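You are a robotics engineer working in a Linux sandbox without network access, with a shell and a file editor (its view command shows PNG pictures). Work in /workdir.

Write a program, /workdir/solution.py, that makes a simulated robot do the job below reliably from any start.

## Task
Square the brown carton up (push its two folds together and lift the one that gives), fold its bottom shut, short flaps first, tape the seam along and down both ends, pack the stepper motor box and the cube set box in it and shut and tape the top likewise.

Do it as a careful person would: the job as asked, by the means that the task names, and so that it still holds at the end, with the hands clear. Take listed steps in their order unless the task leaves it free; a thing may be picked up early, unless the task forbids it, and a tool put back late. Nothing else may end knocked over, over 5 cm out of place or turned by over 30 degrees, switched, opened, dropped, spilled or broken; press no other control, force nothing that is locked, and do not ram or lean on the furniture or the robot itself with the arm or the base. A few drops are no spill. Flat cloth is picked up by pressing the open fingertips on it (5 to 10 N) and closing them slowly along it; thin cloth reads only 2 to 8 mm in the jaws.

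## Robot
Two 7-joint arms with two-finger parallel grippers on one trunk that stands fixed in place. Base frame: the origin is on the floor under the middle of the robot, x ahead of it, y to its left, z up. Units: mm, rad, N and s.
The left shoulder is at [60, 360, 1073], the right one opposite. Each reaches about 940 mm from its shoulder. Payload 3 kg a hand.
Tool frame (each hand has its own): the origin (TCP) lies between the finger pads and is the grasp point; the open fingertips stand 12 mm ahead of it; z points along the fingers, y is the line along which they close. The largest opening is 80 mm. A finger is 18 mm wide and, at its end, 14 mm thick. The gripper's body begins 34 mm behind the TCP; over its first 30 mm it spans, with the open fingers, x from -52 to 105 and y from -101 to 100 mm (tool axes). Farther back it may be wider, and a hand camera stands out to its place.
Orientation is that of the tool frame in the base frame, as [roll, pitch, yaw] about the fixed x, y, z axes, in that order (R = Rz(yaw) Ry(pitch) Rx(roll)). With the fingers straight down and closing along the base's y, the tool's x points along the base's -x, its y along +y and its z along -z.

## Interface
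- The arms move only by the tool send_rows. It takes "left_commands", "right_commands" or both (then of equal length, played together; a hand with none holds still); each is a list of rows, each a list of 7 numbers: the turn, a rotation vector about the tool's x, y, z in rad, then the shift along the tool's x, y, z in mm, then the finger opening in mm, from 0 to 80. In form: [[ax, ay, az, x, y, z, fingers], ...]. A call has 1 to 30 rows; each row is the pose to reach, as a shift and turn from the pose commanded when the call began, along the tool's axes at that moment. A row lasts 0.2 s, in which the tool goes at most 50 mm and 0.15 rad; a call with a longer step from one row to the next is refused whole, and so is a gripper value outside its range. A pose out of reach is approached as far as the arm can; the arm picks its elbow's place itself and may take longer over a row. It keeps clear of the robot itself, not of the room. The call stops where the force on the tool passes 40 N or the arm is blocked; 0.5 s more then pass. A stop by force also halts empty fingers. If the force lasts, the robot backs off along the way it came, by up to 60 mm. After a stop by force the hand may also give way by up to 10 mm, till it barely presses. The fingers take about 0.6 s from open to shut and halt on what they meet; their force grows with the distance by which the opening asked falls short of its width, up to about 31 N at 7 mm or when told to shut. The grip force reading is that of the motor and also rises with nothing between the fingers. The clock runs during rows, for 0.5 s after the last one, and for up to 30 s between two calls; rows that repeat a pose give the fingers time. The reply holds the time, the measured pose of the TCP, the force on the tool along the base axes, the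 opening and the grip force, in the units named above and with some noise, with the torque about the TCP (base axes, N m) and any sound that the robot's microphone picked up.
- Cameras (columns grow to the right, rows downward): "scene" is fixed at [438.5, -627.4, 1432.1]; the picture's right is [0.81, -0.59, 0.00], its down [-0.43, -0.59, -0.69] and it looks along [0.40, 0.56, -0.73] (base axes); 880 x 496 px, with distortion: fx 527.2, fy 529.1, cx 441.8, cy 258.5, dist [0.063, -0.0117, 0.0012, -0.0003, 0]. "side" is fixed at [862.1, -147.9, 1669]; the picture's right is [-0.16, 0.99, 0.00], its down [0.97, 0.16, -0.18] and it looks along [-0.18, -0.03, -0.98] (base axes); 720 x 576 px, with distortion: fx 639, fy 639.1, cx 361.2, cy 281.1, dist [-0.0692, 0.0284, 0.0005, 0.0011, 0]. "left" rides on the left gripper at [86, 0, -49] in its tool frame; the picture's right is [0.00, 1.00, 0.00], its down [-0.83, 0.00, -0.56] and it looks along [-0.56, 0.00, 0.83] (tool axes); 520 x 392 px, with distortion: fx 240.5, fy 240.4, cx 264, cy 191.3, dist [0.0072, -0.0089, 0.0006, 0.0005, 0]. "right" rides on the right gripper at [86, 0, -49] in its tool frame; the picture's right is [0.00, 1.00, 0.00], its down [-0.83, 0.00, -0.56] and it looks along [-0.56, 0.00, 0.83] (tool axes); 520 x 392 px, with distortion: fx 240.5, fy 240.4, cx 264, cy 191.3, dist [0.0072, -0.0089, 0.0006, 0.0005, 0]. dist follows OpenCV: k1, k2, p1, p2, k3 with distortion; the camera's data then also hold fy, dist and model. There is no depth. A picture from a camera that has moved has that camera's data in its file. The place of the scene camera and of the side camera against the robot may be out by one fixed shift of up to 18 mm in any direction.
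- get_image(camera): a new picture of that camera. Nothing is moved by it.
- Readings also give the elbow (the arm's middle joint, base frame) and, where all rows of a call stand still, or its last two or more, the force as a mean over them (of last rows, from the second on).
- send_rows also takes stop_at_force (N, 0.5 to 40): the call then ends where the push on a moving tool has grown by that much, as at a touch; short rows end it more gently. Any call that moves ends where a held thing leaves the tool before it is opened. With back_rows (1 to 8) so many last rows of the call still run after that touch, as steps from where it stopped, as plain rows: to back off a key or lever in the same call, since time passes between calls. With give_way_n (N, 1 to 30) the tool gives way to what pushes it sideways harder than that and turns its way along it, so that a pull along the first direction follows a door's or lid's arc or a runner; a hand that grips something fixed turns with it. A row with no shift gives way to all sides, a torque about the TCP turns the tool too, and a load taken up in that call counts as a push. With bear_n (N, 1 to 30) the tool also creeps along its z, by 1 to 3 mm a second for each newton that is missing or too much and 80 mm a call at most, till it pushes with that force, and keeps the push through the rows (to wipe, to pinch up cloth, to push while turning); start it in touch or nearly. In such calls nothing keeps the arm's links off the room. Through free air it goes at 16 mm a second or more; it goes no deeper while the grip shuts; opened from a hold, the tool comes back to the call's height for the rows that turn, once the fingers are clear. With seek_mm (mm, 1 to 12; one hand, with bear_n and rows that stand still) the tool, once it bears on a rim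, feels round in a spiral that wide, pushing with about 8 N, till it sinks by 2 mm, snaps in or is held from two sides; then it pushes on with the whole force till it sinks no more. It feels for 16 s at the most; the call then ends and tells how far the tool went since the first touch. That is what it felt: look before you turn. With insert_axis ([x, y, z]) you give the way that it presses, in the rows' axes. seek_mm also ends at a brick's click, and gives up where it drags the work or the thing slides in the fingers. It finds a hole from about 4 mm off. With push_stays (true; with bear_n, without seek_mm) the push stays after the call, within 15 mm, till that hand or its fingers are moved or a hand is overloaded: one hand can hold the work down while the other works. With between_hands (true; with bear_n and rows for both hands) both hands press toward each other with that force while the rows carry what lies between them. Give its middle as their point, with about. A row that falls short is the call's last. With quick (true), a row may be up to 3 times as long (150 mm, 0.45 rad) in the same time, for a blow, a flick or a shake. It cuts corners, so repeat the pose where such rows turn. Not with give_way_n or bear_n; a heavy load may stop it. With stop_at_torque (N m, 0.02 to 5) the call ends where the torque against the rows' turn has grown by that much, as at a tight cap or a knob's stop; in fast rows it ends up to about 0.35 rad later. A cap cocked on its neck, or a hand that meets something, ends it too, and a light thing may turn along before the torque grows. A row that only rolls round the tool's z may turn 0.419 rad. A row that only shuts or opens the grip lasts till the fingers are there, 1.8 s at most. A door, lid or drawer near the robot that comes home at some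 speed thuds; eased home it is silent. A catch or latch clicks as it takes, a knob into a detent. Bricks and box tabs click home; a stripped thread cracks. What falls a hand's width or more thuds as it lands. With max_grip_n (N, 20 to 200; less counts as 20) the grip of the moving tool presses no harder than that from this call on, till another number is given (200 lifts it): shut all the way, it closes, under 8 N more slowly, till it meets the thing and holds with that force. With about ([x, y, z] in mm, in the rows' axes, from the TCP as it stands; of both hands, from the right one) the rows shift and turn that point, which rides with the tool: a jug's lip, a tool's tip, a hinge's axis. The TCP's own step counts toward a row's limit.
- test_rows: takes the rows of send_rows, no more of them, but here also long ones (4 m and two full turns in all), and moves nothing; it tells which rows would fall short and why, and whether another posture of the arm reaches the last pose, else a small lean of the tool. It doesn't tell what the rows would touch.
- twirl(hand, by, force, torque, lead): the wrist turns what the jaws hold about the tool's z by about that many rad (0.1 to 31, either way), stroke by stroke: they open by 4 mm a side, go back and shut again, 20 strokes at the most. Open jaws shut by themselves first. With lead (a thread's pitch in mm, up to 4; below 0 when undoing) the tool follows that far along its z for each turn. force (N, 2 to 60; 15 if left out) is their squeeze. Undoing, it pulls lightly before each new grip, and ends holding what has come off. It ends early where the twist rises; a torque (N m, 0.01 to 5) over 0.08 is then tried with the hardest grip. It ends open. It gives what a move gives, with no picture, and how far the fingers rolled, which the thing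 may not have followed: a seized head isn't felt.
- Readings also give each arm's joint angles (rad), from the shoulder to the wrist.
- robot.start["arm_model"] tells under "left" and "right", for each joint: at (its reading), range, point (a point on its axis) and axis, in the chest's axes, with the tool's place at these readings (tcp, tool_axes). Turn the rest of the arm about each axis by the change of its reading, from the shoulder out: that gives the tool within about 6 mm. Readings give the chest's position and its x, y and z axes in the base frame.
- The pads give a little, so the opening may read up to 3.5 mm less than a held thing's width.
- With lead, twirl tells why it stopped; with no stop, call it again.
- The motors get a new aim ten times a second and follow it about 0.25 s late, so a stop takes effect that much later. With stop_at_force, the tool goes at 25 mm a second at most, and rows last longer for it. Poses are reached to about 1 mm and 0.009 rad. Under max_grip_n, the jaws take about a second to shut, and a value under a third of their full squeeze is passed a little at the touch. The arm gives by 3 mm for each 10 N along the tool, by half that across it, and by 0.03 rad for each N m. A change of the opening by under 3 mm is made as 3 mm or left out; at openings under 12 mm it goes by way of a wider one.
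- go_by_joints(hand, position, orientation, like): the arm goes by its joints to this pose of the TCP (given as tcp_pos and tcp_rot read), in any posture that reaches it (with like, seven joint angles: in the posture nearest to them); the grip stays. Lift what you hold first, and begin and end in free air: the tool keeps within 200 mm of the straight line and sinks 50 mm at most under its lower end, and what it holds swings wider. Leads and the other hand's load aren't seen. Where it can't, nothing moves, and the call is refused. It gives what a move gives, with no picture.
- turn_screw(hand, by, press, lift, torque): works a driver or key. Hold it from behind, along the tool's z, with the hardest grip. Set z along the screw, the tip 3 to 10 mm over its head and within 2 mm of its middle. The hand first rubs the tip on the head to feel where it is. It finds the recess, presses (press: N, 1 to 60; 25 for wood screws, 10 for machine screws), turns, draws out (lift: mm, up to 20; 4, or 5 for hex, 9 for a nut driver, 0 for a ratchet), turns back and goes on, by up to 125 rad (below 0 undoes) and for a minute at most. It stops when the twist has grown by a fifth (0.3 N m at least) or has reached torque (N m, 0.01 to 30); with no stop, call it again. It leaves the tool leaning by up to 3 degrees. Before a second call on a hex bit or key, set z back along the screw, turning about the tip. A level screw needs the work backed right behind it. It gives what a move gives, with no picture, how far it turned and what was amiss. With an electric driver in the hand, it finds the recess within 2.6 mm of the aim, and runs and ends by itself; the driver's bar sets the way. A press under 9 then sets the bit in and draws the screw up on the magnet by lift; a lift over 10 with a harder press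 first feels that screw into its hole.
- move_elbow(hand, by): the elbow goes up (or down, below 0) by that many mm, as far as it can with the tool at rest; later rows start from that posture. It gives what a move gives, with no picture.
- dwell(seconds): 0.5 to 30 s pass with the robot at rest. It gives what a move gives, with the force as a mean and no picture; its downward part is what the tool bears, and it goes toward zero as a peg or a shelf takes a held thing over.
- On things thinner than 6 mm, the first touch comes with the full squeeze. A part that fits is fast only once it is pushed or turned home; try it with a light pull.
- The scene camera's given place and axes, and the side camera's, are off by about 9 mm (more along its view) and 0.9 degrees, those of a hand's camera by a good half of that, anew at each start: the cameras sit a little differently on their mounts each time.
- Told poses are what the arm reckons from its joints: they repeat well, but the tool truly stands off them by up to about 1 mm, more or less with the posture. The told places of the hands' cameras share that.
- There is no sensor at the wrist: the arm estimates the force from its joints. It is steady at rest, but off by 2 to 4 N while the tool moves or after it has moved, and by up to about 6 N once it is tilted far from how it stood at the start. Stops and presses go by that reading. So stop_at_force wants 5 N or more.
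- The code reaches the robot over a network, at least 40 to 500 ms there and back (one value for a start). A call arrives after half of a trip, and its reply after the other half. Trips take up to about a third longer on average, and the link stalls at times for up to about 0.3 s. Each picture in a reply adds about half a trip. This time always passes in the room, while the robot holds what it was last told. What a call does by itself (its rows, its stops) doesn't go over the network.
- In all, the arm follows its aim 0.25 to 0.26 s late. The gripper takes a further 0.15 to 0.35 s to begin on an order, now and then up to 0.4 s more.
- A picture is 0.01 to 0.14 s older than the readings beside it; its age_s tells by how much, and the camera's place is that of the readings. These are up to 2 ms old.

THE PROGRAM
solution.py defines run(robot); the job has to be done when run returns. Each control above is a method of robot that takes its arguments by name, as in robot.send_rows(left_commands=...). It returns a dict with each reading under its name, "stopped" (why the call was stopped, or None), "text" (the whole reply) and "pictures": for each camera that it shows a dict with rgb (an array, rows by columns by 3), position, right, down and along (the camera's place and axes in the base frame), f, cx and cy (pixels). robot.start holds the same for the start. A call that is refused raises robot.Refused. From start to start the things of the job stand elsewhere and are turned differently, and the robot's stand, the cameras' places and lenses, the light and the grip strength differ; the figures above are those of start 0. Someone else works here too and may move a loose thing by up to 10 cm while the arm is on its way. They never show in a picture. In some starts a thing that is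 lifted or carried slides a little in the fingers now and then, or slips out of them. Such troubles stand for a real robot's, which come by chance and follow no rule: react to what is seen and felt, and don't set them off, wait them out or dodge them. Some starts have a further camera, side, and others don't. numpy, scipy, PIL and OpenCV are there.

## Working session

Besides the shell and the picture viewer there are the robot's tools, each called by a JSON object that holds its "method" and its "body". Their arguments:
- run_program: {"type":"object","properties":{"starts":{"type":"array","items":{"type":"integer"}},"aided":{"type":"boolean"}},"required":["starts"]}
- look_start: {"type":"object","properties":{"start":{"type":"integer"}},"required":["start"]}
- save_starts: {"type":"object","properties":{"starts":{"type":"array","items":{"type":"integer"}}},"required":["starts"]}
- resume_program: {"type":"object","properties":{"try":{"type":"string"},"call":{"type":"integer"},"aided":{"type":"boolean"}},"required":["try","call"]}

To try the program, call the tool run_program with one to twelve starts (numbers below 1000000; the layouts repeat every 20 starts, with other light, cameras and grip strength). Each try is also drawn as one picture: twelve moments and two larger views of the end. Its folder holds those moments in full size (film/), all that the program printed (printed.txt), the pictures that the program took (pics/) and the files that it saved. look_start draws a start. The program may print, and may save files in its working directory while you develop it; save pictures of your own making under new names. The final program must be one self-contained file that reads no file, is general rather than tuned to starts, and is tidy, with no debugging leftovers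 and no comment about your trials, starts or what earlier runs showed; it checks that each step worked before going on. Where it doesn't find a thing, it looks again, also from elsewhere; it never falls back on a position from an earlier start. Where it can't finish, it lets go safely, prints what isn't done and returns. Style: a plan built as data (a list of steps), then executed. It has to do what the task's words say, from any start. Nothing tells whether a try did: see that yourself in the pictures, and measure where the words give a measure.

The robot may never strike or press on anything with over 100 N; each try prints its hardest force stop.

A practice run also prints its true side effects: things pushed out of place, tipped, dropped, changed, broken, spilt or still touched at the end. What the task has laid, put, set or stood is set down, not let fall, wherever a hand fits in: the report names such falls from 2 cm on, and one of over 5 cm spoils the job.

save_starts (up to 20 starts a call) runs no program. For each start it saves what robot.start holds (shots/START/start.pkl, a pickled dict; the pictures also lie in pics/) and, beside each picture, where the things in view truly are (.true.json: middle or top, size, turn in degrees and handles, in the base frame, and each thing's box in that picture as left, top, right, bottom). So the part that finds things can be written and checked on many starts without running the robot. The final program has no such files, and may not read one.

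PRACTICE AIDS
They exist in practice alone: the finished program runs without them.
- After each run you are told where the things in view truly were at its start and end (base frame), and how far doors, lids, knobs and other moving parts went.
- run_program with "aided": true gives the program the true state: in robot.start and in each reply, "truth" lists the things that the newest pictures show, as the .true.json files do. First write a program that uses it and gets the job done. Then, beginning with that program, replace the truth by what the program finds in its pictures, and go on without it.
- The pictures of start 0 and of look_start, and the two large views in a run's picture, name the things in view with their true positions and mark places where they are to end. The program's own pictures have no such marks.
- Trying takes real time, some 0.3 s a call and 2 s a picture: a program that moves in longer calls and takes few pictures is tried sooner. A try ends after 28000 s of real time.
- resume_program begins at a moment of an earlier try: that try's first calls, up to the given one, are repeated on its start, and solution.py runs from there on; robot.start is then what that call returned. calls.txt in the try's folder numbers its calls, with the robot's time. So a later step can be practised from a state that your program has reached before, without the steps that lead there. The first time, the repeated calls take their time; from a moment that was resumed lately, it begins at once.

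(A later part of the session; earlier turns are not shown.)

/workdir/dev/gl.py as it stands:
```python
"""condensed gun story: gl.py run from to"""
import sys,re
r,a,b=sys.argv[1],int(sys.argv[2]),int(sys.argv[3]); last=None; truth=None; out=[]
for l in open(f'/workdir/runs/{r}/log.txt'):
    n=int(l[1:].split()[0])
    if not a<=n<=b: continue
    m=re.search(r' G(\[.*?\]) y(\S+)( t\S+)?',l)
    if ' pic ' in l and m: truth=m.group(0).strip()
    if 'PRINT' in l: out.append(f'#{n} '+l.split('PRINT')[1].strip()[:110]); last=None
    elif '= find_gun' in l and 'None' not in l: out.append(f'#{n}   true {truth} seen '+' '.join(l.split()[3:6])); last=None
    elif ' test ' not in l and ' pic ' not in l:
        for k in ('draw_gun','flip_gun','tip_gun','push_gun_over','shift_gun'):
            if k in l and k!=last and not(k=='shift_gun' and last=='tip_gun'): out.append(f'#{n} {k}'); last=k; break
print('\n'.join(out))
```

```bash
cd /workdir && ls fin && wc -l fin/* && cat b.py && cat dev/inject2.py && cat gs.sh
```

```text
a_head.py
b_models.py
c_vision.py
d_arms.py
e_job.py
f_boxes.py
g_carton.py
h_flaps.py
i_gun.py
j_tape.py
k_plan.py
   95 fin/a_head.py
  151 fin/b_models.py
  411 fin/c_vision.py
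  115 fin/d_arms.py
  167 fin/e_job.py
  183 fin/f_boxes.py
  170 fin/g_carton.py
   99 fin/h_flaps.py
  162 fin/i_gun.py
  156 fin/j_tape.py
   77 fin/k_plan.py
 1786 total
"""build solution.py: b.py final | b.py [last=N] [resume=runs/X:step] [extra=file]"""
import sys,glob,json
o=dict(a.split('=') for a in sys.argv[1:] if '=' in a)
s=''.join(open(f).read() for f in sorted(glob.glob('/workdir/fin/*.py')))
if 'final' not in sys.argv:
    R=None
    if 'resume' in o:
        d,k=o['resume'].split(':'); R=[x for x in json.load(open(d+'/log.json'))['states'] if x['step']==int(k)][0]; print('resume at call',R['n'])
    if 'extra' in o: s+='\n'+open(o['extra']).read()
    s+=f"\nRESUME = {R!r}\nLAST = {o.get('last',99)}\n"+open('/workdir/dev/wrap.py').read()
open(o.get('out','/workdir/solution.py'),'w').write(s)

# practice only: open the jaws again and again on the gun's way, to exercise the recovery
_INJ = {'n': 0}
def take_gun(job):
    if 'rng' not in _INJ: _INJ['rng'] = np.random.default_rng(int(job.gun[0, 3] + job.gun[1, 3] * 7) % 1000 + 2)
    rng = _INJ['rng']; _INJ['n'] += 1
    if _INJ['n'] > 5: job.rest(*HANDS); raise SystemExit
    grip_gun(job, GUN_GRIP)
    job.gun_hold, job.handle_taken = GUN_GRIP, held_handle(job.view('right'))
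    way = gun_way(job) + [roller_at(job, END + 20, -TAIL, 0, -115)]
    k = rng.uniform(7.5, 10.7); i = int(k)
    mid = line('right', way[i - 1], way[i], 10)[int((k - i) * 10)]
    job.arms.move(right=way[:i] + [mid], step=25, spin=7)
    LOG('INJECT', round(k, 1))
    for o in (40, 0):
        try: job.arms.jaws(right=o)
        except Trouble: pass
    raise Trouble('injected drop %.1f' % k)
PLAN[8:10] = [replace(PLAN[8], tries=6), replace(PLAN[9], tries=9)]
#!/bin/bash
python dev/gl.py $1 $2 $3 | awk '!/true/ || $3!=p {print} /true/{p=$3}' | cut -c1-110 | sed 's/Trouble (ready the gun for the [a-z]*)/T/; s/Trouble (tape the [a-z]*)/T/' | paste -sd'|' | sed 's/_gun|#[0-9]* *true/ ->/g; s/_over|#[0-9]* *true/ ->/g; s/ seen T[^|]*//g' | tr '|' '\n'
```

```bash
cd /workdir && python b.py extra=dev/inject2.py && python -m py_compile solution.py && cat fin/a_head.py fin/d_arms.py fin/e_job.py
```

```text
"""Square a flat carton, shut and tape its bottom, pack two boxes in it, shut and tape its top.

Things are found with the two hand cameras, by fitting their shapes to coloured outlines.
The job is the list PLAN at the end of the file. Lengths are in mm, angles in degrees.
"""
import itertools
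from collections import Counter
from dataclasses import dataclass, replace

import cv2
import numpy as np
from scipy.optimize import least_squares
from scipy.spatial.transform import Rotation


class Trouble(Exception):
    """A step did not go as meant; it may be tried again."""


def attempt(name, act, *args):
    """Tell whether this went well, and print what went wrong if not."""
    try:
        act(*args)
    except Trouble as trouble:
        print(f'Trouble ({name}): {trouble}.')
        return False
    return True


# ---------------------------------------------------------------- geometry

X, Y, Z = np.eye(3)


def unit(v):
    return np.asarray(v, float) / np.linalg.norm(v)


def sin_cos(angle):
    return np.sin(np.radians(angle)), np.cos(np.radians(angle))


def wrap(angle, period=360):
    return (angle + period / 2) % period - period / 2


def heading(yaw):
    s, c = sin_cos(yaw)
    return np.array([c, s, 0.0])


def yaw_of(v):
    return np.degrees(np.arctan2(v[1], v[0]))


def turn(axis, angle):
    return Rotation.from_rotvec(unit(axis) * np.radians(angle)).as_matrix()


def pose(position, rotation=np.eye(3)):
    T = np.eye(4)
    T[:3, :3], T[:3, 3] = rotation, position
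    return T


def moved(T, by):
    return pose(T[:3, 3] + by, T[:3, :3])


def carry(T, points):
    return np.asarray(points) @ T[:3, :3].T + T[:3, 3]


def facing(z, x):
    """Axes with this z, and with their x as near to the given one as may be."""
    z = unit(z)
    y = unit(np.cross(z, x))
    return np.column_stack([np.cross(y, z), y, z])


def leaning(side, lean=0):
    """Fingers down with the camera on this side, and the wrist leant over to it."""
    s, c = sin_cos(lean)
    return facing(-Z * c - unit(side) * s, unit(side) * c - Z * s)


def fingertip(point, rotation, edge=0):
    """The tool pose that has the fingers' end at this point; edge 1 is their edge by the camera."""
    return pose(point - rotation @ [9 * edge, 0, 12], rotation)


def flat_distance(a, b):
    return np.hypot(a[0] - b[0], a[1] - b[1])


# ---------------------------------------------------------------- moving

HANDS = ('left', 'right')
SIDE = {'left': 1, 'right': -1}
SHOULDER = {hand: np.array([60.0, 360.0 * SIDE[hand], 1073.0]) for hand in HANDS}
WRIST_MIDDLE = {'left': -65, 'right': 40}       # the middle of the yaws that each wrist can take
DOWN = leaning(-X)
REST = {hand: pose([500, 360 * SIDE[hand], 1080], DOWN) for hand in HANDS}
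EASY_JOINTS = [0.0, -0.3, 0.0, 2.4, 0.0, 1.1, 0.0]


def coordinates(hand, T):
    """A pose as position, tilt from straight down and yaw; a line in these never overwinds the wrist."""
    axis = np.cross(-Z, T[:3, 2])
    tilt = axis * np.arctan2(np.linalg.norm(axis), -T[2, 2]) / (np.linalg.norm(axis) + 1e-9)
    yaw = yaw_of(Rotation.from_rotvec(-tilt).apply(-T[:3, 0]))
    return np.r_[T[:3, 3], np.degrees(tilt), WRIST_MIDDLE[hand] + wrap(yaw - WRIST_MIDDLE[hand])]


def line(hand, start, end, count):
    """So many poses from just after start to end."""
    return [pose(c[:3], Rotation.from_rotvec(np.radians(c[3:6])).as_matrix() @ turn(Z, c[6]) @ DOWN)
            for c in np.linspace(coordinates(hand, start), coordinates(hand, end), count + 1)[1:]]


def within_arm(hand, T):
    """A first, rough test of reach."""
    return np.linalg.norm(T[:3, 3] - 210 * T[:3, 2] - SHOULDER[hand]) < 790


class Arms:
    """Both arms. A way is a pose or a list of poses; the hands pass those of their ways together."""

    def __init__(self, robot):
        self.robot, self.reply, self.sounds = robot, robot.start, []
        self.aim = {hand: self.at(hand) for hand in HANDS}
        self.grip = {hand: min(max(self.opening(hand), 0), 80) for hand in HANDS}

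    def at(self, hand):
        return pose(self.reply[hand + '_tcp_pos'],
                    Rotation.from_euler('xyz', self.reply[hand + '_tcp_rot']).as_matrix())

    def force(self, hand):
        return np.array(self.reply[hand + '_contact_force'])

    def opening(self, hand):
        return self.reply[hand + '_opening']

    def paths(self, ways, step, spin):
        """The ways cut into steps of at most so many mm and degrees."""
        ways = {hand: way if isinstance(way, list) else [way] for hand, way in ways.items()}
        paths = {hand: [self.aim[hand]] for hand in ways}
        for k in range(max(map(len, ways.values()))):
            legs = {hand: (paths[hand][-1], way[min(k, len(way) - 1)]) for hand, way in ways.items()}
            spans = [coordinates(hand, end) - coordinates(hand, start) for hand, (start, end) in legs.items()]
            count = max(max(np.linalg.norm(d[:3]) / step, (np.linalg.norm(d[3:6]) + abs(d[6])) / spin) for d in spans)
            for hand, leg in legs.items():
                paths[hand] += line(hand, *leg, int(np.ceil(count - 1e-3)))
        return {hand: path[1:] for hand, path in paths.items()}

    def commands(self, paths):
        rows = {}
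        for hand, path in paths.items():
            steps = [np.linalg.inv(self.aim[hand]) @ T for T in path]
            rows[hand + '_commands'] = [np.r_[Rotation.from_matrix(T[:3, :3]).as_rotvec(), T[:3, 3],
                                              self.grip[hand]].tolist() for T in steps]
        return rows

    def reaches(self, **ways):
        paths = {hand: path or [self.aim[hand]] for hand, path in self.paths(ways, 250, 45).items()}
        try:
            return self.robot.test_rows(**self.commands(paths))['text'].startswith('every row is in reach')
        except self.robot.Refused:
            return False

    def move(self, step=40, spin=8, settle=0, grips=None, touch=None, **ways):
        """Follow the ways. With touch (N), stop at such a push and tell whether there was one."""
        self.grip.update(grips or {})
        paths = self.paths(ways, step, spin)
        for hand, path in paths.items():
            path += (path or [self.aim[hand]])[-1:] * settle
        for first in range(0, max(map(len, paths.values())), 30):
            part = {hand: path[first:first + 30] for hand, path in paths.items()}
            self.hear(self.robot.send_rows(**self.commands(part), **({'stop_at_force': touch} if touch else {})))
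            stopped = self.reply['stopped'] or ('out of reach' in self.reply['text'] and 'a pose is out of reach')
            if stopped:
                self.aim.update({hand: self.at(hand) for hand in paths})
                if touch and 'as was asked' in stopped:
                    return True
                raise Trouble(stopped.split(';')[0])
            self.aim.update({hand: path[-1] for hand, path in part.items()})
        return False

    def hear(self, reply):
        self.reply = reply
        self.sounds += [word for text in reply['text'].split('\n') if text.startswith('heard')
                        for word in text.replace(',', ' ').split()[1:]]

    def jaws(self, **grips):
        self.move(settle=5, grips=grips, **{hand: self.aim[hand] for hand in grips})

    def wait(self, seconds):
        self.hear(self.robot.dwell(seconds=seconds))

    def ease(self, hand, T):
        """Take an easy posture at this pose, which also makes the aim exact again."""
        try:
            self.hear(self.robot.go_by_joints(
                hand=hand, position=T[:3, 3].tolist(), like=EASY_JOINTS,
                orientation=Rotation.from_matrix(T[:3, :3]).as_euler('xyz').tolist()))
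        except self.robot.Refused:
            return
        self.aim[hand] = self.at(hand) if self.reply['stopped'] else T


# ---------------------------------------------------------------- the job's state, and looking for things

WIDE_LOOKS = [{'left': looking([470, 230, 1190], [740, 130, 740]), 'right': looking([470, -330, 1190], [740, -400, 740])},
              {'left': looking([600, 330, 1230], [700, -50, 740]), 'right': looking([600, -330, 1230], [720, -120, 740])},
              {'left': looking([560, 150, 1230], [720, 300, 740]), 'right': looking([560, -450, 1230], [780, -600, 740])}]
ROUND_LOOKS = [((145, 55, 420), (-135, 55, 420)), ((125, 70, 400), (-115, 38, 400)), ((120, 55, 280), (-85, 52, 340)),
               ((85, 52, 340), (-110, 74, 400)), ((105, 38, 400), (-125, 56, 280))]
CLOSE_LOOKS = [(0, 58, 300), (50, 50, 340), (-50, 55, 340), (0, 48, 380)]
CARTON_LOOKS = [((130, 50, 340), (-60, 50, 340)), ((145, 38, 380), (-66, 36, 330)), ((110, 55, 420), (-120, 55, 420))]


class Job:
    """The robot, and what is known of the bench and the things on it."""

    def __init__(self, robot):
        self.arms = Arms(robot)
        self.cameras = {hand: Camera() for hand in HANDS}
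        self.bench, self.near_edge, self.left_end = 750.0, None, None
        self.carton, self.gun, self.boxes, self.views = None, None, {}, []
        self.carton_maybe = []          # other ways in which it may lie, should it fall
        self.gun_home = None            # where the gun lay before it was touched
        self.gun_hold = None            # the tool's pose in the gun's frame, while taping
        self.handle_taken = None        # how its handle looked in the jaws at first

    def station(self):
        """(x, y, yaw) at which both hands can work on the standing carton."""
        return max(685, self.near_edge + 90), -70, -14

    def on_bench(self, x, y):
        return (np.abs(x - self.near_edge - 270) < 280) & (np.abs(self.left_end - 440 - y) < 450)

    def bench_block(self):
        return block((self.near_edge, 1400), (-900, 900), (0, self.bench))

    def headroom(self):
        tops = [highest(carton.parts()) + 20 for carton in [self.carton] + self.carton_maybe if carton]
        return max(tops + [self.bench + (110 if self.gun is None or lies_flat(self.gun) else 240)])

    def high(self, T, hang=0):
        """This pose, raised till the hand, and what hangs that far under it, clears everything."""
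        low = min(lowest(placed(T, hand_shape(80))), T[2, 3] - hang)
        return moved(T, Z * max(self.headroom() - low, 0))

    def over(self, hand, goal, hang=0):
        """A way straight up, over everything and straight down."""
        start = self.arms.aim[hand]
        return [self.high(T, hang) for T in [start] + line(hand, start, goal, 4)] + [goal]

    def reaches(self, **goals):
        return self.arms.reaches(**{hand: self.over(hand, goal) for hand, goal in goals.items()})

    def travel(self, grips=None, **goals):
        self.arms.move(**{hand: self.high(self.arms.aim[hand]) for hand in goals})
        self.arms.move(grips=grips, settle=1, **{hand: self.over(hand, goal) for hand, goal in goals.items()})

    def rest(self, *hands):
        self.travel(grips=dict.fromkeys(hands, 80), **{hand: REST[hand] for hand in hands})

    def view(self, hand):
        picture = self.arms.robot.get_image(camera=hand)['pictures'][hand]
        return View(picture, self.cameras[hand], self.arms.at(hand), self.arms.opening(hand))

    def look(self, poses):
        """Pictures from these poses, or from one of them where the arms can't take both."""
        for hands in dict.fromkeys([tuple(poses), *zip(poses)]):
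            goals = {hand: poses[hand] if hand in hands else REST[hand] for hand in HANDS}
            if self.reaches(**goals):
                self.travel(grips=dict.fromkeys(hands, 80), **goals)
                self.views = [self.view(hand) for hand in hands]
                return self.views
        return []

    def seek(self, name, find, looks, known=None):
        """Look from one place after another till the thing is found; with known views, each look adds to them."""
        for poses in looks:
            views = self.look(poses)
            if known is not None:
                known += views
            found = find(known or views) if views else None
            if found is not None:
                self.views = known or views
                return found
        raise Trouble(f'the {name} is not to be seen')

    def come_to_carton(self, grips, **goals):
        """Go near the carton and see that it is still there."""
        self.travel(grips=grips, **goals)
        if carton_shift(self.carton, [self.view(hand) for hand in goals]) > 14:
            raise Trouble('the carton is not where it was')

    def close_looks(self, hand, x, y):
        target = np.array([x, y, self.bench + 25])
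        poses = [orbit(target, yaw_of(SHOULDER[hand] - target) + off, *rest) for off, *rest in CLOSE_LOOKS]
        around = self.carton.parts() + placed(self.gun, GUN_BODY)
        return [{hand: T} for T in poses if within_arm(hand, T) and clearance(placed(T, hand_shape(80)), around) > 15]

    def see_carton(self, skip=0, **expected):
        """Measure the carton, which is expected to have changed so."""
        def find(views):
            found = filter(None, (find_carton(views, guess) for guess in [old] + self.carton_maybe))
            return max(found, key=lambda carton: overlap(carton.parts(), views, 'card'), default=None)

        old = self.carton = replace(self.carton, **expected)
        target = np.array([old.x, old.y, (self.bench + highest(old.parts())) / 2])
        looks = [{hand: orbit(target, *angles) for hand, angles in zip(HANDS, pair)} for pair in CARTON_LOOKS[skip:]]
        self.carton, self.carton_maybe = self.seek('carton', find, looks + WIDE_LOOKS), []
        return self.carton

    def check_carton(self, complaint, good, **expected):
        """Measure the carton after a step; if it seems not good, look again from elsewhere before complaining."""
        if not any(good(self.see_carton(skip, **expected)) for skip in (0, 1)):
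            raise Trouble(complaint)

    def see_box(self, name):
        old = self.boxes[name]
        looks = self.close_looks('left' if old.y > -30 else 'right', old.x, old.y) + WIDE_LOOKS
        self.boxes[name] = self.seek(name, lambda views: find_box(name, views, self.bench, self.on_bench), looks)
        return self.boxes[name]

    def see_gun(self):
        """Find the gun, from the side where the carton does not hide it; if it has moved, look again.

        One that was lost in the air may stand up anywhere, so the first looks for it are from high up."""
        def find(views):
            return find_gun(views, self.bench, 0.72 if len(views) < 3 else 0.5)

        wide = [{'right': poses['right']} for poses in WIDE_LOOKS]
        for _ in range(3):
            x, y, _ = carry(self.gun, -40 * X)
            close = self.close_looks('right', x, y)
            in_air = gun_bottom(self.gun) > self.bench + 15
            self.gun = self.seek('tape gun', find, wide + close if in_air else close + wide, [])
            if flat_distance(carry(self.gun, -40 * X), (x, y)) < 70:
                break
        return self.gun


def survey(job):
    """Find the flat carton and the gun, set the cameras right on the carton, then find the bench's edges and the boxes."""
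    def flat_carton(views):
        for camera in job.cameras.values():
            camera.bench_tint = bench_tint([v for v in views if v.camera is camera] or views, job.bench)
        return find_flat_carton(views, job.bench)

    def in_views(name, find):
        found = find(views)
        return job.seek(name, find, WIDE_LOOKS) if found is None else found

    views = []
    rough = job.seek('flat carton', flat_carton, WIDE_LOOKS, views)
    job.gun = in_views('tape gun', lambda some: find_gun(some, job.bench, 0.5))
    if flat_distance(job.gun[:3, 3], SHOULDER['right']) > 950:
        raise Trouble('the tape gun lies out of reach')
    middle = np.array([rough.x, rough.y, job.bench])
    left_middle = np.array([690, max(rough.y, -60), job.bench])
    for left, right in ROUND_LOOKS:
        views += job.look({'left': looking(carry(orbit(left_middle, *left), CAMERA_PLACE), (left_middle + middle) / 2),
                           'right': orbit(np.minimum(middle, [730, np.inf, np.inf]), *right)})
    job.carton = calibrate(list(job.cameras.values()), views, rough)
    if job.carton is None:
        raise Trouble('the pictures of the flat carton do not agree')
    job.bench = job.carton.bench
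    job.near_edge, job.left_end = bench_edges(views, job.bench)
    for name in BOX_SIZE:
        job.boxes[name] = in_views(name, lambda some: find_box(name, some, job.bench, job.on_bench))
```

```bash
cd /workdir && cat fin/i_gun.py fin/j_tape.py fin/k_plan.py
```

```text
# ---------------------------------------------------------------- the tape gun

GUN_GRIP = pose([-46, -17, 0], leaning(-X, 10))     # in the gun's frame


def gun_gap(a, b, part=GUN_BODY[2]):
    return np.linalg.norm(carry(a, part) - carry(b, part), axis=1).max()


def back_from(T, distance):
    return T @ pose(-distance * Z)


def gun_over_bench(job, T, grip, gap):
    """The pose T, to which the gun is fixed by this grip, raised or lowered till the gun is so far over the bench."""
    return moved(T, Z * (job.bench + gap - gun_bottom(T @ np.linalg.inv(grip))))


def free_place(job):
    """A place on the bench with room to turn the gun round."""
    return np.array([job.near_edge + 140, job.carton.y - 370, job.bench])


def grip_gun(job, grip):
    """Take the gun by its handle, at a tool pose that is given in its frame."""
    arms = job.arms
    job.travel(right=back_from(job.gun @ grip, 110), grips={'right': 60})
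    seen, worth = refit_gun(job.gun, [job.view('right')] + ([] if lies_flat(job.gun) else job.views))
    if worth < 0.4 or gun_gap(seen, job.gun, GUN_BODY[0]) > 20:
        raise Trouble('the tape gun is not where it was')
    job.gun = seen
    arms.move(right=back_from(seen @ grip, 45))
    if arms.move(right=seen @ grip, step=5, touch=12):
        raise Trouble('the fingers met something over the tape gun')
    arms.jaws(right=0)
    if abs(arms.opening('right') - (34 if on_edge(seen) else 21)) > 3.5:
        raise Trouble('the grip on the tape gun is bad')
    if job.gun_home is None:
        job.gun_home = seen


def release_gun(job, place, T):
    """Lower the hand the last bit, to T, and leave the gun at this place."""
    job.arms.move(right=moved(T, 0.5 * Z), step=3, settle=3)
    job.arms.jaws(right=60)
    job.gun, job.gun_hold = place, None
    job.arms.move(right=back_from(T, 110))


def shift_gun(job, goal):
    """Take the gun, turn it where there is room, and let it go at this pose; tell whether the hand could."""
    down = -unit(job.gun[2, :3] * ([1, 1, 0] if on_edge(job.gun) else Z))
    around, hand = [job.bench_block()] + job.carton.parts(), hand_shape(60)
    for x, (side, lean) in itertools.product((-62, -95, -134), ((-1, 10), (1, 0), (1, -20), (-1, 28), (-1, -15))):
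        grip = pose([x, -17, 0], facing(down, side * X) @ turn(Y, -lean))
        start, end = job.gun @ grip, goal @ grip
        turning = [moved(T, free_place(job) - (T @ np.linalg.inv(grip))[:3, 3])
                   for T in [start] + line('right', start, end, 6)]
        lifted, *way = [gun_over_bench(job, T, grip, 15) for T in [start] + turning + [end]]
        lift = max(lifted[2, 3] - start[2, 3], 15) * Z
        coming, going = job.over('right', back_from(start, 110)) + [start], [end, back_from(end, 110)]
        if (clearance(placed(start, hand), around + placed(job.gun, GUN_BODY)) > 2
                and clearance(placed(end, hand), around) > 2
                and job.arms.reaches(right=coming + [moved(start, lift)] + way + going)):
            grip_gun(job, grip)
            job.arms.move(right=[moved(job.arms.aim['right'], lift)] + way, step=20, spin=6)
            release_gun(job, goal, end)
            return True
    return False


def tip_gun(job):
    """Lean a gun that stands on edge over till it comes down flat, on its plate if possible."""
    edge, slope = np.sign(job.gun[2, 1]), max(-np.degrees(np.arcsin(job.gun[2, 0])), 12)
    tipped = [pose(free_place(job), turn(Z, yaw) @ turn(X, lean * edge) @ turn(Y, slope) @ turn(X, 90 * edge))
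              for lean in (-50, 50) for yaw in (0, yaw_of(job.gun[:, 0]))]
    return any(shift_gun(job, gun_over_bench(job, goal, np.eye(4), 0)) for goal in tipped)


def draw_gun(job, toward):
    """Press on the roll or the handle of a gun that no grip suits, and slide it a little toward a place.

    One that stands on edge is also turned, so that its handle comes round to the right."""
    arms, level = job.arms, abs(job.gun[2, 2])
    inward = heading(yaw_of(SHOULDER['right'] - job.gun[:3, 3]))
    roll = carry(job.gun, ROLL) + Z / max(level / 26, np.sqrt(max(1 - level ** 2, 0)) / 55)
    tops = roll + 35 * lies_flat(job.gun) * inward, carry(job.gun, HANDLE_MIDDLE) + 8 * Z
    spin = np.clip(wrap(90 - yaw_of(job.gun[:, 0])), -35, 35) * on_edge(job.gun)
    for top, side, lean in itertools.product(tops, (inward, -Y), (0, 16, 30, 45)):
        start = fingertip(top, leaning(side, lean), 1)
        end = fingertip(top + 80 * heading(yaw_of(toward - top)), turn(Z, spin) @ start[:3, :3], 1)
        hover, deepest = moved(start, 35 * Z), [moved(T, -12 * Z) for T in (start, end)]
        if (all(clearance(placed(T, hand_shape(20) + [WRIST]), job.carton.parts()) > 0 for T in deepest)
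                and arms.reaches(right=job.over('right', hover) + deepest)):
            job.travel(right=hover, grips={'right': 20})
            arms.move(right=deepest[0], step=3, touch=8)
            sink = (arms.at('right')[2, 3] - start[2, 3] - 4) * Z
            arms.move(right=moved(start, sink), step=3, settle=2)
            arms.move(right=moved(end, sink), step=8, spin=4, settle=2)
            return
    raise Trouble('the right hand cannot get at the tape gun')


def flip_gun(job):
    """Turn the gun end over end: lift the end of its handle, stand it on its nose and lay it down the other way.

    The hand makes part of that turn; for the rest the handle pivots in the jaws."""
    yaw = yaw_of(job.gun[:, 0])
    forward, length = heading(yaw), 288
    start = pose(carry(job.gun, [-134, -17, 0]), leaning(forward, -45))
    nose = np.r_[start[:2, 3], job.gun[2, 3]]
    down = [pose(nose + length * (s * Z + c * forward), leaning(forward, lean))
            for slope, lean in ((70, 65), (55, 62), (40, 55), (25, 42), (12, 30), (3, 22), (0, 22))
            for s, c in [sin_cos(slope)]]
    up = [moved(start, 300 * Z), moved(down[0], 35 * Z)]
    if not job.arms.reaches(right=job.over('right', start) + up + down):
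        return False
    grip_gun(job, np.linalg.inv(job.gun) @ start)
    job.arms.move(right=up, step=20, spin=6)
    job.arms.move(right=down[:-1], step=10, spin=4)
    release_gun(job, lying_gun(*job.gun[:2, 3], yaw + 180, job.bench, True), down[-1])
    return True


def bring_gun(job, goal):
    """See to it that the gun lies at this place, however it lies now."""
    for _ in range(9):
        if gun_gap(job.gun, goal) < 20:
            return
        upright = job.gun[2, 2] > 0
        across = lying_gun(job.near_edge + 100, job.carton.y - 445, -90, job.bench, upright)
        job.rest(*HANDS)
        job.arms.ease('right', REST['right'])
        if on_edge(job.gun):
            taken = tip_gun(job)
        elif upright:
            taken = shift_gun(job, goal) or shift_gun(job, across)
        else:
            taken = flip_gun(job) if gun_gap(job.gun, across) < 20 else shift_gun(job, across)
        if not taken:
            draw_gun(job, across[:3, 3])
        job.see_gun()
    raise Trouble('the tape gun does not stay where it is put')


def ready_gun(job):
    """See that the gun lies where it belongs, or as near to that as the hand can lift it."""
    gun = job.see_gun()
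    home = gun if job.gun_home is None else job.gun_home
    for nearer in range(0, 150, 25):
        place = moved(home, nearer * heading(yaw_of(SHOULDER['right'] - home[:3, 3])))
        if job.reaches(right=place @ GUN_GRIP):
            return bring_gun(job, place)
    raise Trouble('the tape gun lies out of reach')


def return_gun(job):
    job.see_gun()
    bring_gun(job, job.gun_home)
    job.gun_home = None


# ---------------------------------------------------------------- taping, in the frame of the carton's mouth
# The roller runs up the far end, toward the robot along the seam and down the near end.

ROLLER_RADIUS = 12.0
END = LENGTH / 2 + BOARD + ROLLER_RADIUS            # x of the roller against the far end
TOP = BOARD / 2 + ROLLER_RADIUS                     # its z on the shut flaps
TAIL = 50                                           # how far the tape goes down each end
BESIDE = -190                                       # y of the gun where it passes the carton


def roller_at(job, x, z, lean, y=0):
    """The tool pose that has the roller here, with the handle leant toward the robot from upright."""
    s, c = sin_cos(lean)
    rotation = facing(-Y, X * s - Z * c)
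    return job.carton.mouth() @ pose([x, y, z] - rotation @ ROLLER, rotation) @ job.gun_hold


def beside_carton(job, z):
    """The gun upright on the carton's right, well in from the bench's edge."""
    return roller_at(job, np.clip(job.near_edge - 510, 30, 90), z, 0, BESIDE)


def on_seam(x, z, y=0):
    """The left fingers on both long flaps."""
    return fingertip([x, y, z], leaning(-X, 25), 1)


def beside_seam(x, z, y=58):
    """The left fingers on the carton's left edge, clear of the gun."""
    return fingertip([x, y, z], leaning(Y, 40), 1)


def at_gun_place(job):
    """The tool with the gun in its place; if that has pivoted in the jaws, the bench turns it back."""
    return pose((job.gun @ job.gun_hold)[:3, 3], (job.gun @ GUN_GRIP)[:3, :3])


def gun_way(job):
    """Low over the bench from the gun's place, back from what stands behind it, to upright beside the carton."""
    grip = at_gun_place(job)
    back = pose([max(job.near_edge + 100, 660), min(grip[1, 3], job.carton.y - 370), grip[2, 3]], grip[:3, :3])
    return [gun_over_bench(job, T, job.gun_hold, 25)
            for T in [grip, back] + line('right', back, beside_carton(job, 0), 8)]


def check_hold(job, firm=False):
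    """Allow for how the gun has turned and slid in the jaws since it was taken; to tape, it must be firm in them."""
    shift = job.handle_taken @ np.linalg.inv(held_handle(job.view('right')))
    job.gun_hold = GUN_GRIP @ shift
    if firm and np.linalg.norm(shift[:3, 3]) > 7:
        raise Trouble('the tape gun has slid in the jaws')


def take_gun(job):
    grip_gun(job, GUN_GRIP)
    job.gun_hold, job.handle_taken = GUN_GRIP, held_handle(job.view('right'))
    job.arms.move(right=gun_way(job), step=25, spin=7)


def put_gun_back(job):
    """From anywhere on its way, or beside the carton."""
    check_hold(job)
    way = gun_way(job)
    nearest = min(range(len(way)), key=lambda k: np.linalg.norm((way[k] - job.arms.aim['right']) @ [100, 100, 100, 1]))
    job.arms.move(right=way[nearest::-1], step=25, spin=7)
    check_hold(job)
    release_gun(job, job.gun, at_gun_place(job))


def take_gun_away(job):
    """From wherever the taping was broken off."""
    mouth = job.carton.mouth()
    job.rest('left')
    now = job.arms.aim['right']
    if carry(np.linalg.inv(mouth), now[:3, 3])[1] > BESIDE + 30:
        clear = moved(now, 20 * heading(yaw_of(now[:3, 3] - mouth[:3, 3])))
        job.arms.move(step=15, right=[clear, moved(clear, max(mouth[2, 3] + 230 - now[2, 3], 30) * Z),
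                                      beside_carton(job, 70)])
    put_gun_back(job)


class Roller:
    """Moves the roller through points (x, z, lean) over the seam.

    The arm gives a little, so how far the roller stays behind its aim tells how hard it presses."""

    def __init__(self, job, start):
        self.job, self.aims = job, [np.array(start)]

    def go(self, *points, step=4, spin=4):
        """Returns by how much, in x and z, the roller is off the last point."""
        job, aims, first = self.job, self.aims, len(self.aims)
        for point in points:
            aims.extend(np.linspace(aims[-1], point, 2 + int(abs(point[2] - aims[-1][2]) / 6))[1:])
        job.arms.move(right=[roller_at(job, *aim) for aim in aims[first:]], step=step, spin=spin, settle=2)
        gun = np.linalg.inv(job.carton.mouth()) @ job.arms.at('right') @ np.linalg.inv(job.gun_hold)
        return carry(gun, ROLLER)[::2] - aims[-1][:2]

    def press(self, way, lag, *points):
        """Roll along a face, aiming as far into it, this way, as it takes to lag so much; returns that depth."""
        way, depth = np.array([*way, 0]), 0
        check_hold(self.job, firm=True)
        free = self.go(points[0] - 11 * way, step=10)
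        for point in points:
            while (missing := lag - (free - self.go(point + depth * way)) @ way[:2]) > 0.5 and depth < 17:
                depth += min(1.2 * missing, 4)
            if lag - missing < 2:
                raise Trouble('the roller does not bear on the carton')
        return depth


def run_tape(job):
    """Lay one strip and cut it; tell whether it was heard to part."""
    arms, mouth, roller = job.arms, job.carton.mouth(), Roller(job, (END + 20, -TAIL, 0))
    check_hold(job, firm=True)
    arms.move(right=[roller_at(job, END + 20, -TAIL, 0, y) for y in (-115, 0)], step=20)
    far = END - min(roller.press((-1, 0), 8, *[(END, z, 0) for z in (-TAIL, -26, -3)]), 8.5)
    roller.go(*[(far - inward, z, 0) for inward, z in ((0, 4), (1, 8), (2, 11), (4, 13), (7, 14.5), (10, 22))])
    top = TOP - roller.press((0, -1), 3.2, (END - 20, TOP, 5))
    roller.go((60, top, 10), (10, top, 10), step=5)
    arms.move(left=[mouth @ on_seam(-75, 8), mouth @ on_seam(-85, 40, 10)], step=10)
    arms.move(left=[mouth @ beside_seam(*p) for p in ((-60, 60, 100), (0, 30, 70), (0, 8))], step=25, grips={'left': 80})
    arms.move(left=mouth @ beside_seam(0, -8), step=3, settle=2)
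    roller.go((-100, top, 10), (-104, top, 10), (-END - 8, TOP + 4, 10), step=5)
    roller.go((-END - 12, TOP, 88), step=20, spin=6)
    near = roller.press((1, 0), 3.4, *[(-END, z, 88) for z in (-6, -28, -TAIL)]) - END
    arms.sounds.clear()
    for lean in (55, 35, 25):
        roller.go((near - 2, -TAIL, lean), step=12)
        if 'snap' in arms.sounds:
            break
    roller.go((-END - 30, -TAIL, lean), step=10)
    arms.move(left=mouth @ beside_seam(0, 12), step=8)
    arms.move(left=mouth @ beside_seam(0, 110, 200), step=25,
              right=[roller_at(job, -END - 30, -TAIL, 25, -135), beside_carton(job, -TAIL)])
    return 'snap' in arms.sounds


def tape(job):
    """Hold the long flaps shut, tape the seam and both ends, and put the gun down."""
    centre_carton(job)
    arms, mouth = job.arms, job.carton.mouth()
    job.come_to_carton({'left': 46}, left=mouth @ on_seam(-75, 75))
    arms.move(left=mouth @ on_seam(-75, 10), step=8)
    arms.move(left=mouth @ on_seam(-75, -3), step=4, settle=2)
    take_gun(job)
    if not run_tape(job):
        raise Trouble('the tape has not been cut')
    attempt('putting the gun down', put_gun_back, job)


def check_tape(job):
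    job.check_carton('the tape does not cover the seam and both ends', flaps=(90, 90, 90, 90),
                     good=lambda carton: min(carton.flaps[::2]) > 76 and min(tape_shown(carton, job.views)) > 0.85)


# ---------------------------------------------------------------- the plan

@dataclass(frozen=True)
class Step:
    name: str
    act: callable
    args: tuple = ()
    tries: int = 4
    back: int = 0       # how many of the steps before it are repeated if it goes wrong


PLAN = [
    Step('find the things', survey),
    Step('move the boxes out of the way', stow_boxes, tries=6),
    Step('slide the flat carton into reach', slide_flat_carton),
    Step('square the carton', square, back=1),
    Step('stand it bottom up', stand),
    Step('spread the long bottom flaps', spread_long_flaps),
    Step('fold the short bottom flaps', fold_short_flaps, (True,)),
    Step('fold the long bottom flaps', fold_long_flaps, (False,)),
    Step('ready the gun for the bottom', ready_gun, tries=6),
    Step('tape the bottom', tape, tries=6, back=1),
    Step('leave the gun in its place', return_gun, tries=6),
    Step('check the bottom tape', check_tape, back=3),
    Step('turn the carton over', turn_over),
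    Step('spread the long top flaps', spread_long_flaps),
    Step('pack the stepper motor box', pack, (STEPPER, -1), tries=6),
    Step('pack the cube set box', pack, (CUBE, 1), tries=6),
    Step('fold the short top flaps', fold_short_flaps, (False,)),
    Step('fold the long top flaps', fold_long_flaps, (True,)),
    Step('ready the gun for the top', ready_gun, tries=6),
    Step('tape the top', tape, tries=6, back=1),
    Step('leave the gun in its place again', return_gun, tries=6),
    Step('check the top tape', check_tape, back=3),
]


def let_go(job, hands):
    if min(map(job.arms.opening, hands)) < 78:
        job.arms.jaws(**{hand: min(job.arms.opening(hand) + 20, 80) for hand in hands})
    job.rest(*hands)


def withdraw(job):
    """Put the gun back if it is in hand, let go, and take the hands up and away: together, or else one by one."""
    arms = job.arms
    if job.gun_hold is not None and arms.opening('right') > 15:
        attempt('taking the gun away', take_gun_away, job)
    if job.gun_hold is not None:
        job.gun, job.gun_hold = arms.at('right') @ np.linalg.inv(job.gun_hold), None
    for hands in (HANDS, ['right'], ['left'], ['right']):
        if attempt('letting go', let_go, job, hands) and all(np.allclose(arms.aim[h], REST[h]) for h in HANDS):
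            break
    for hand in HANDS:
        if arms.aim[hand][2, 3] > job.headroom() - 60:
            arms.ease(hand, REST[hand])


def carry_out(job, step, again):
    """Do a step; if it is done again, the carton may have shifted."""
    if again and job.carton:
        job.see_carton()
    step.act(job, *step.args)


def run(robot):
    job, index, failures, done = Job(robot), 0, Counter(), True
    while index < len(PLAN):
        step = PLAN[index]
        done = attempt(step.name, carry_out, job, step, not done)
        withdraw(job)
        failures[step] += not done
        if failures[step] == step.tries:
            print('Not done: ' + '; '.join(left.name for left in PLAN[index:]) + '.')
            return
        index += 1 if done else -step.back
    print('The carton is packed, shut and taped.')
```

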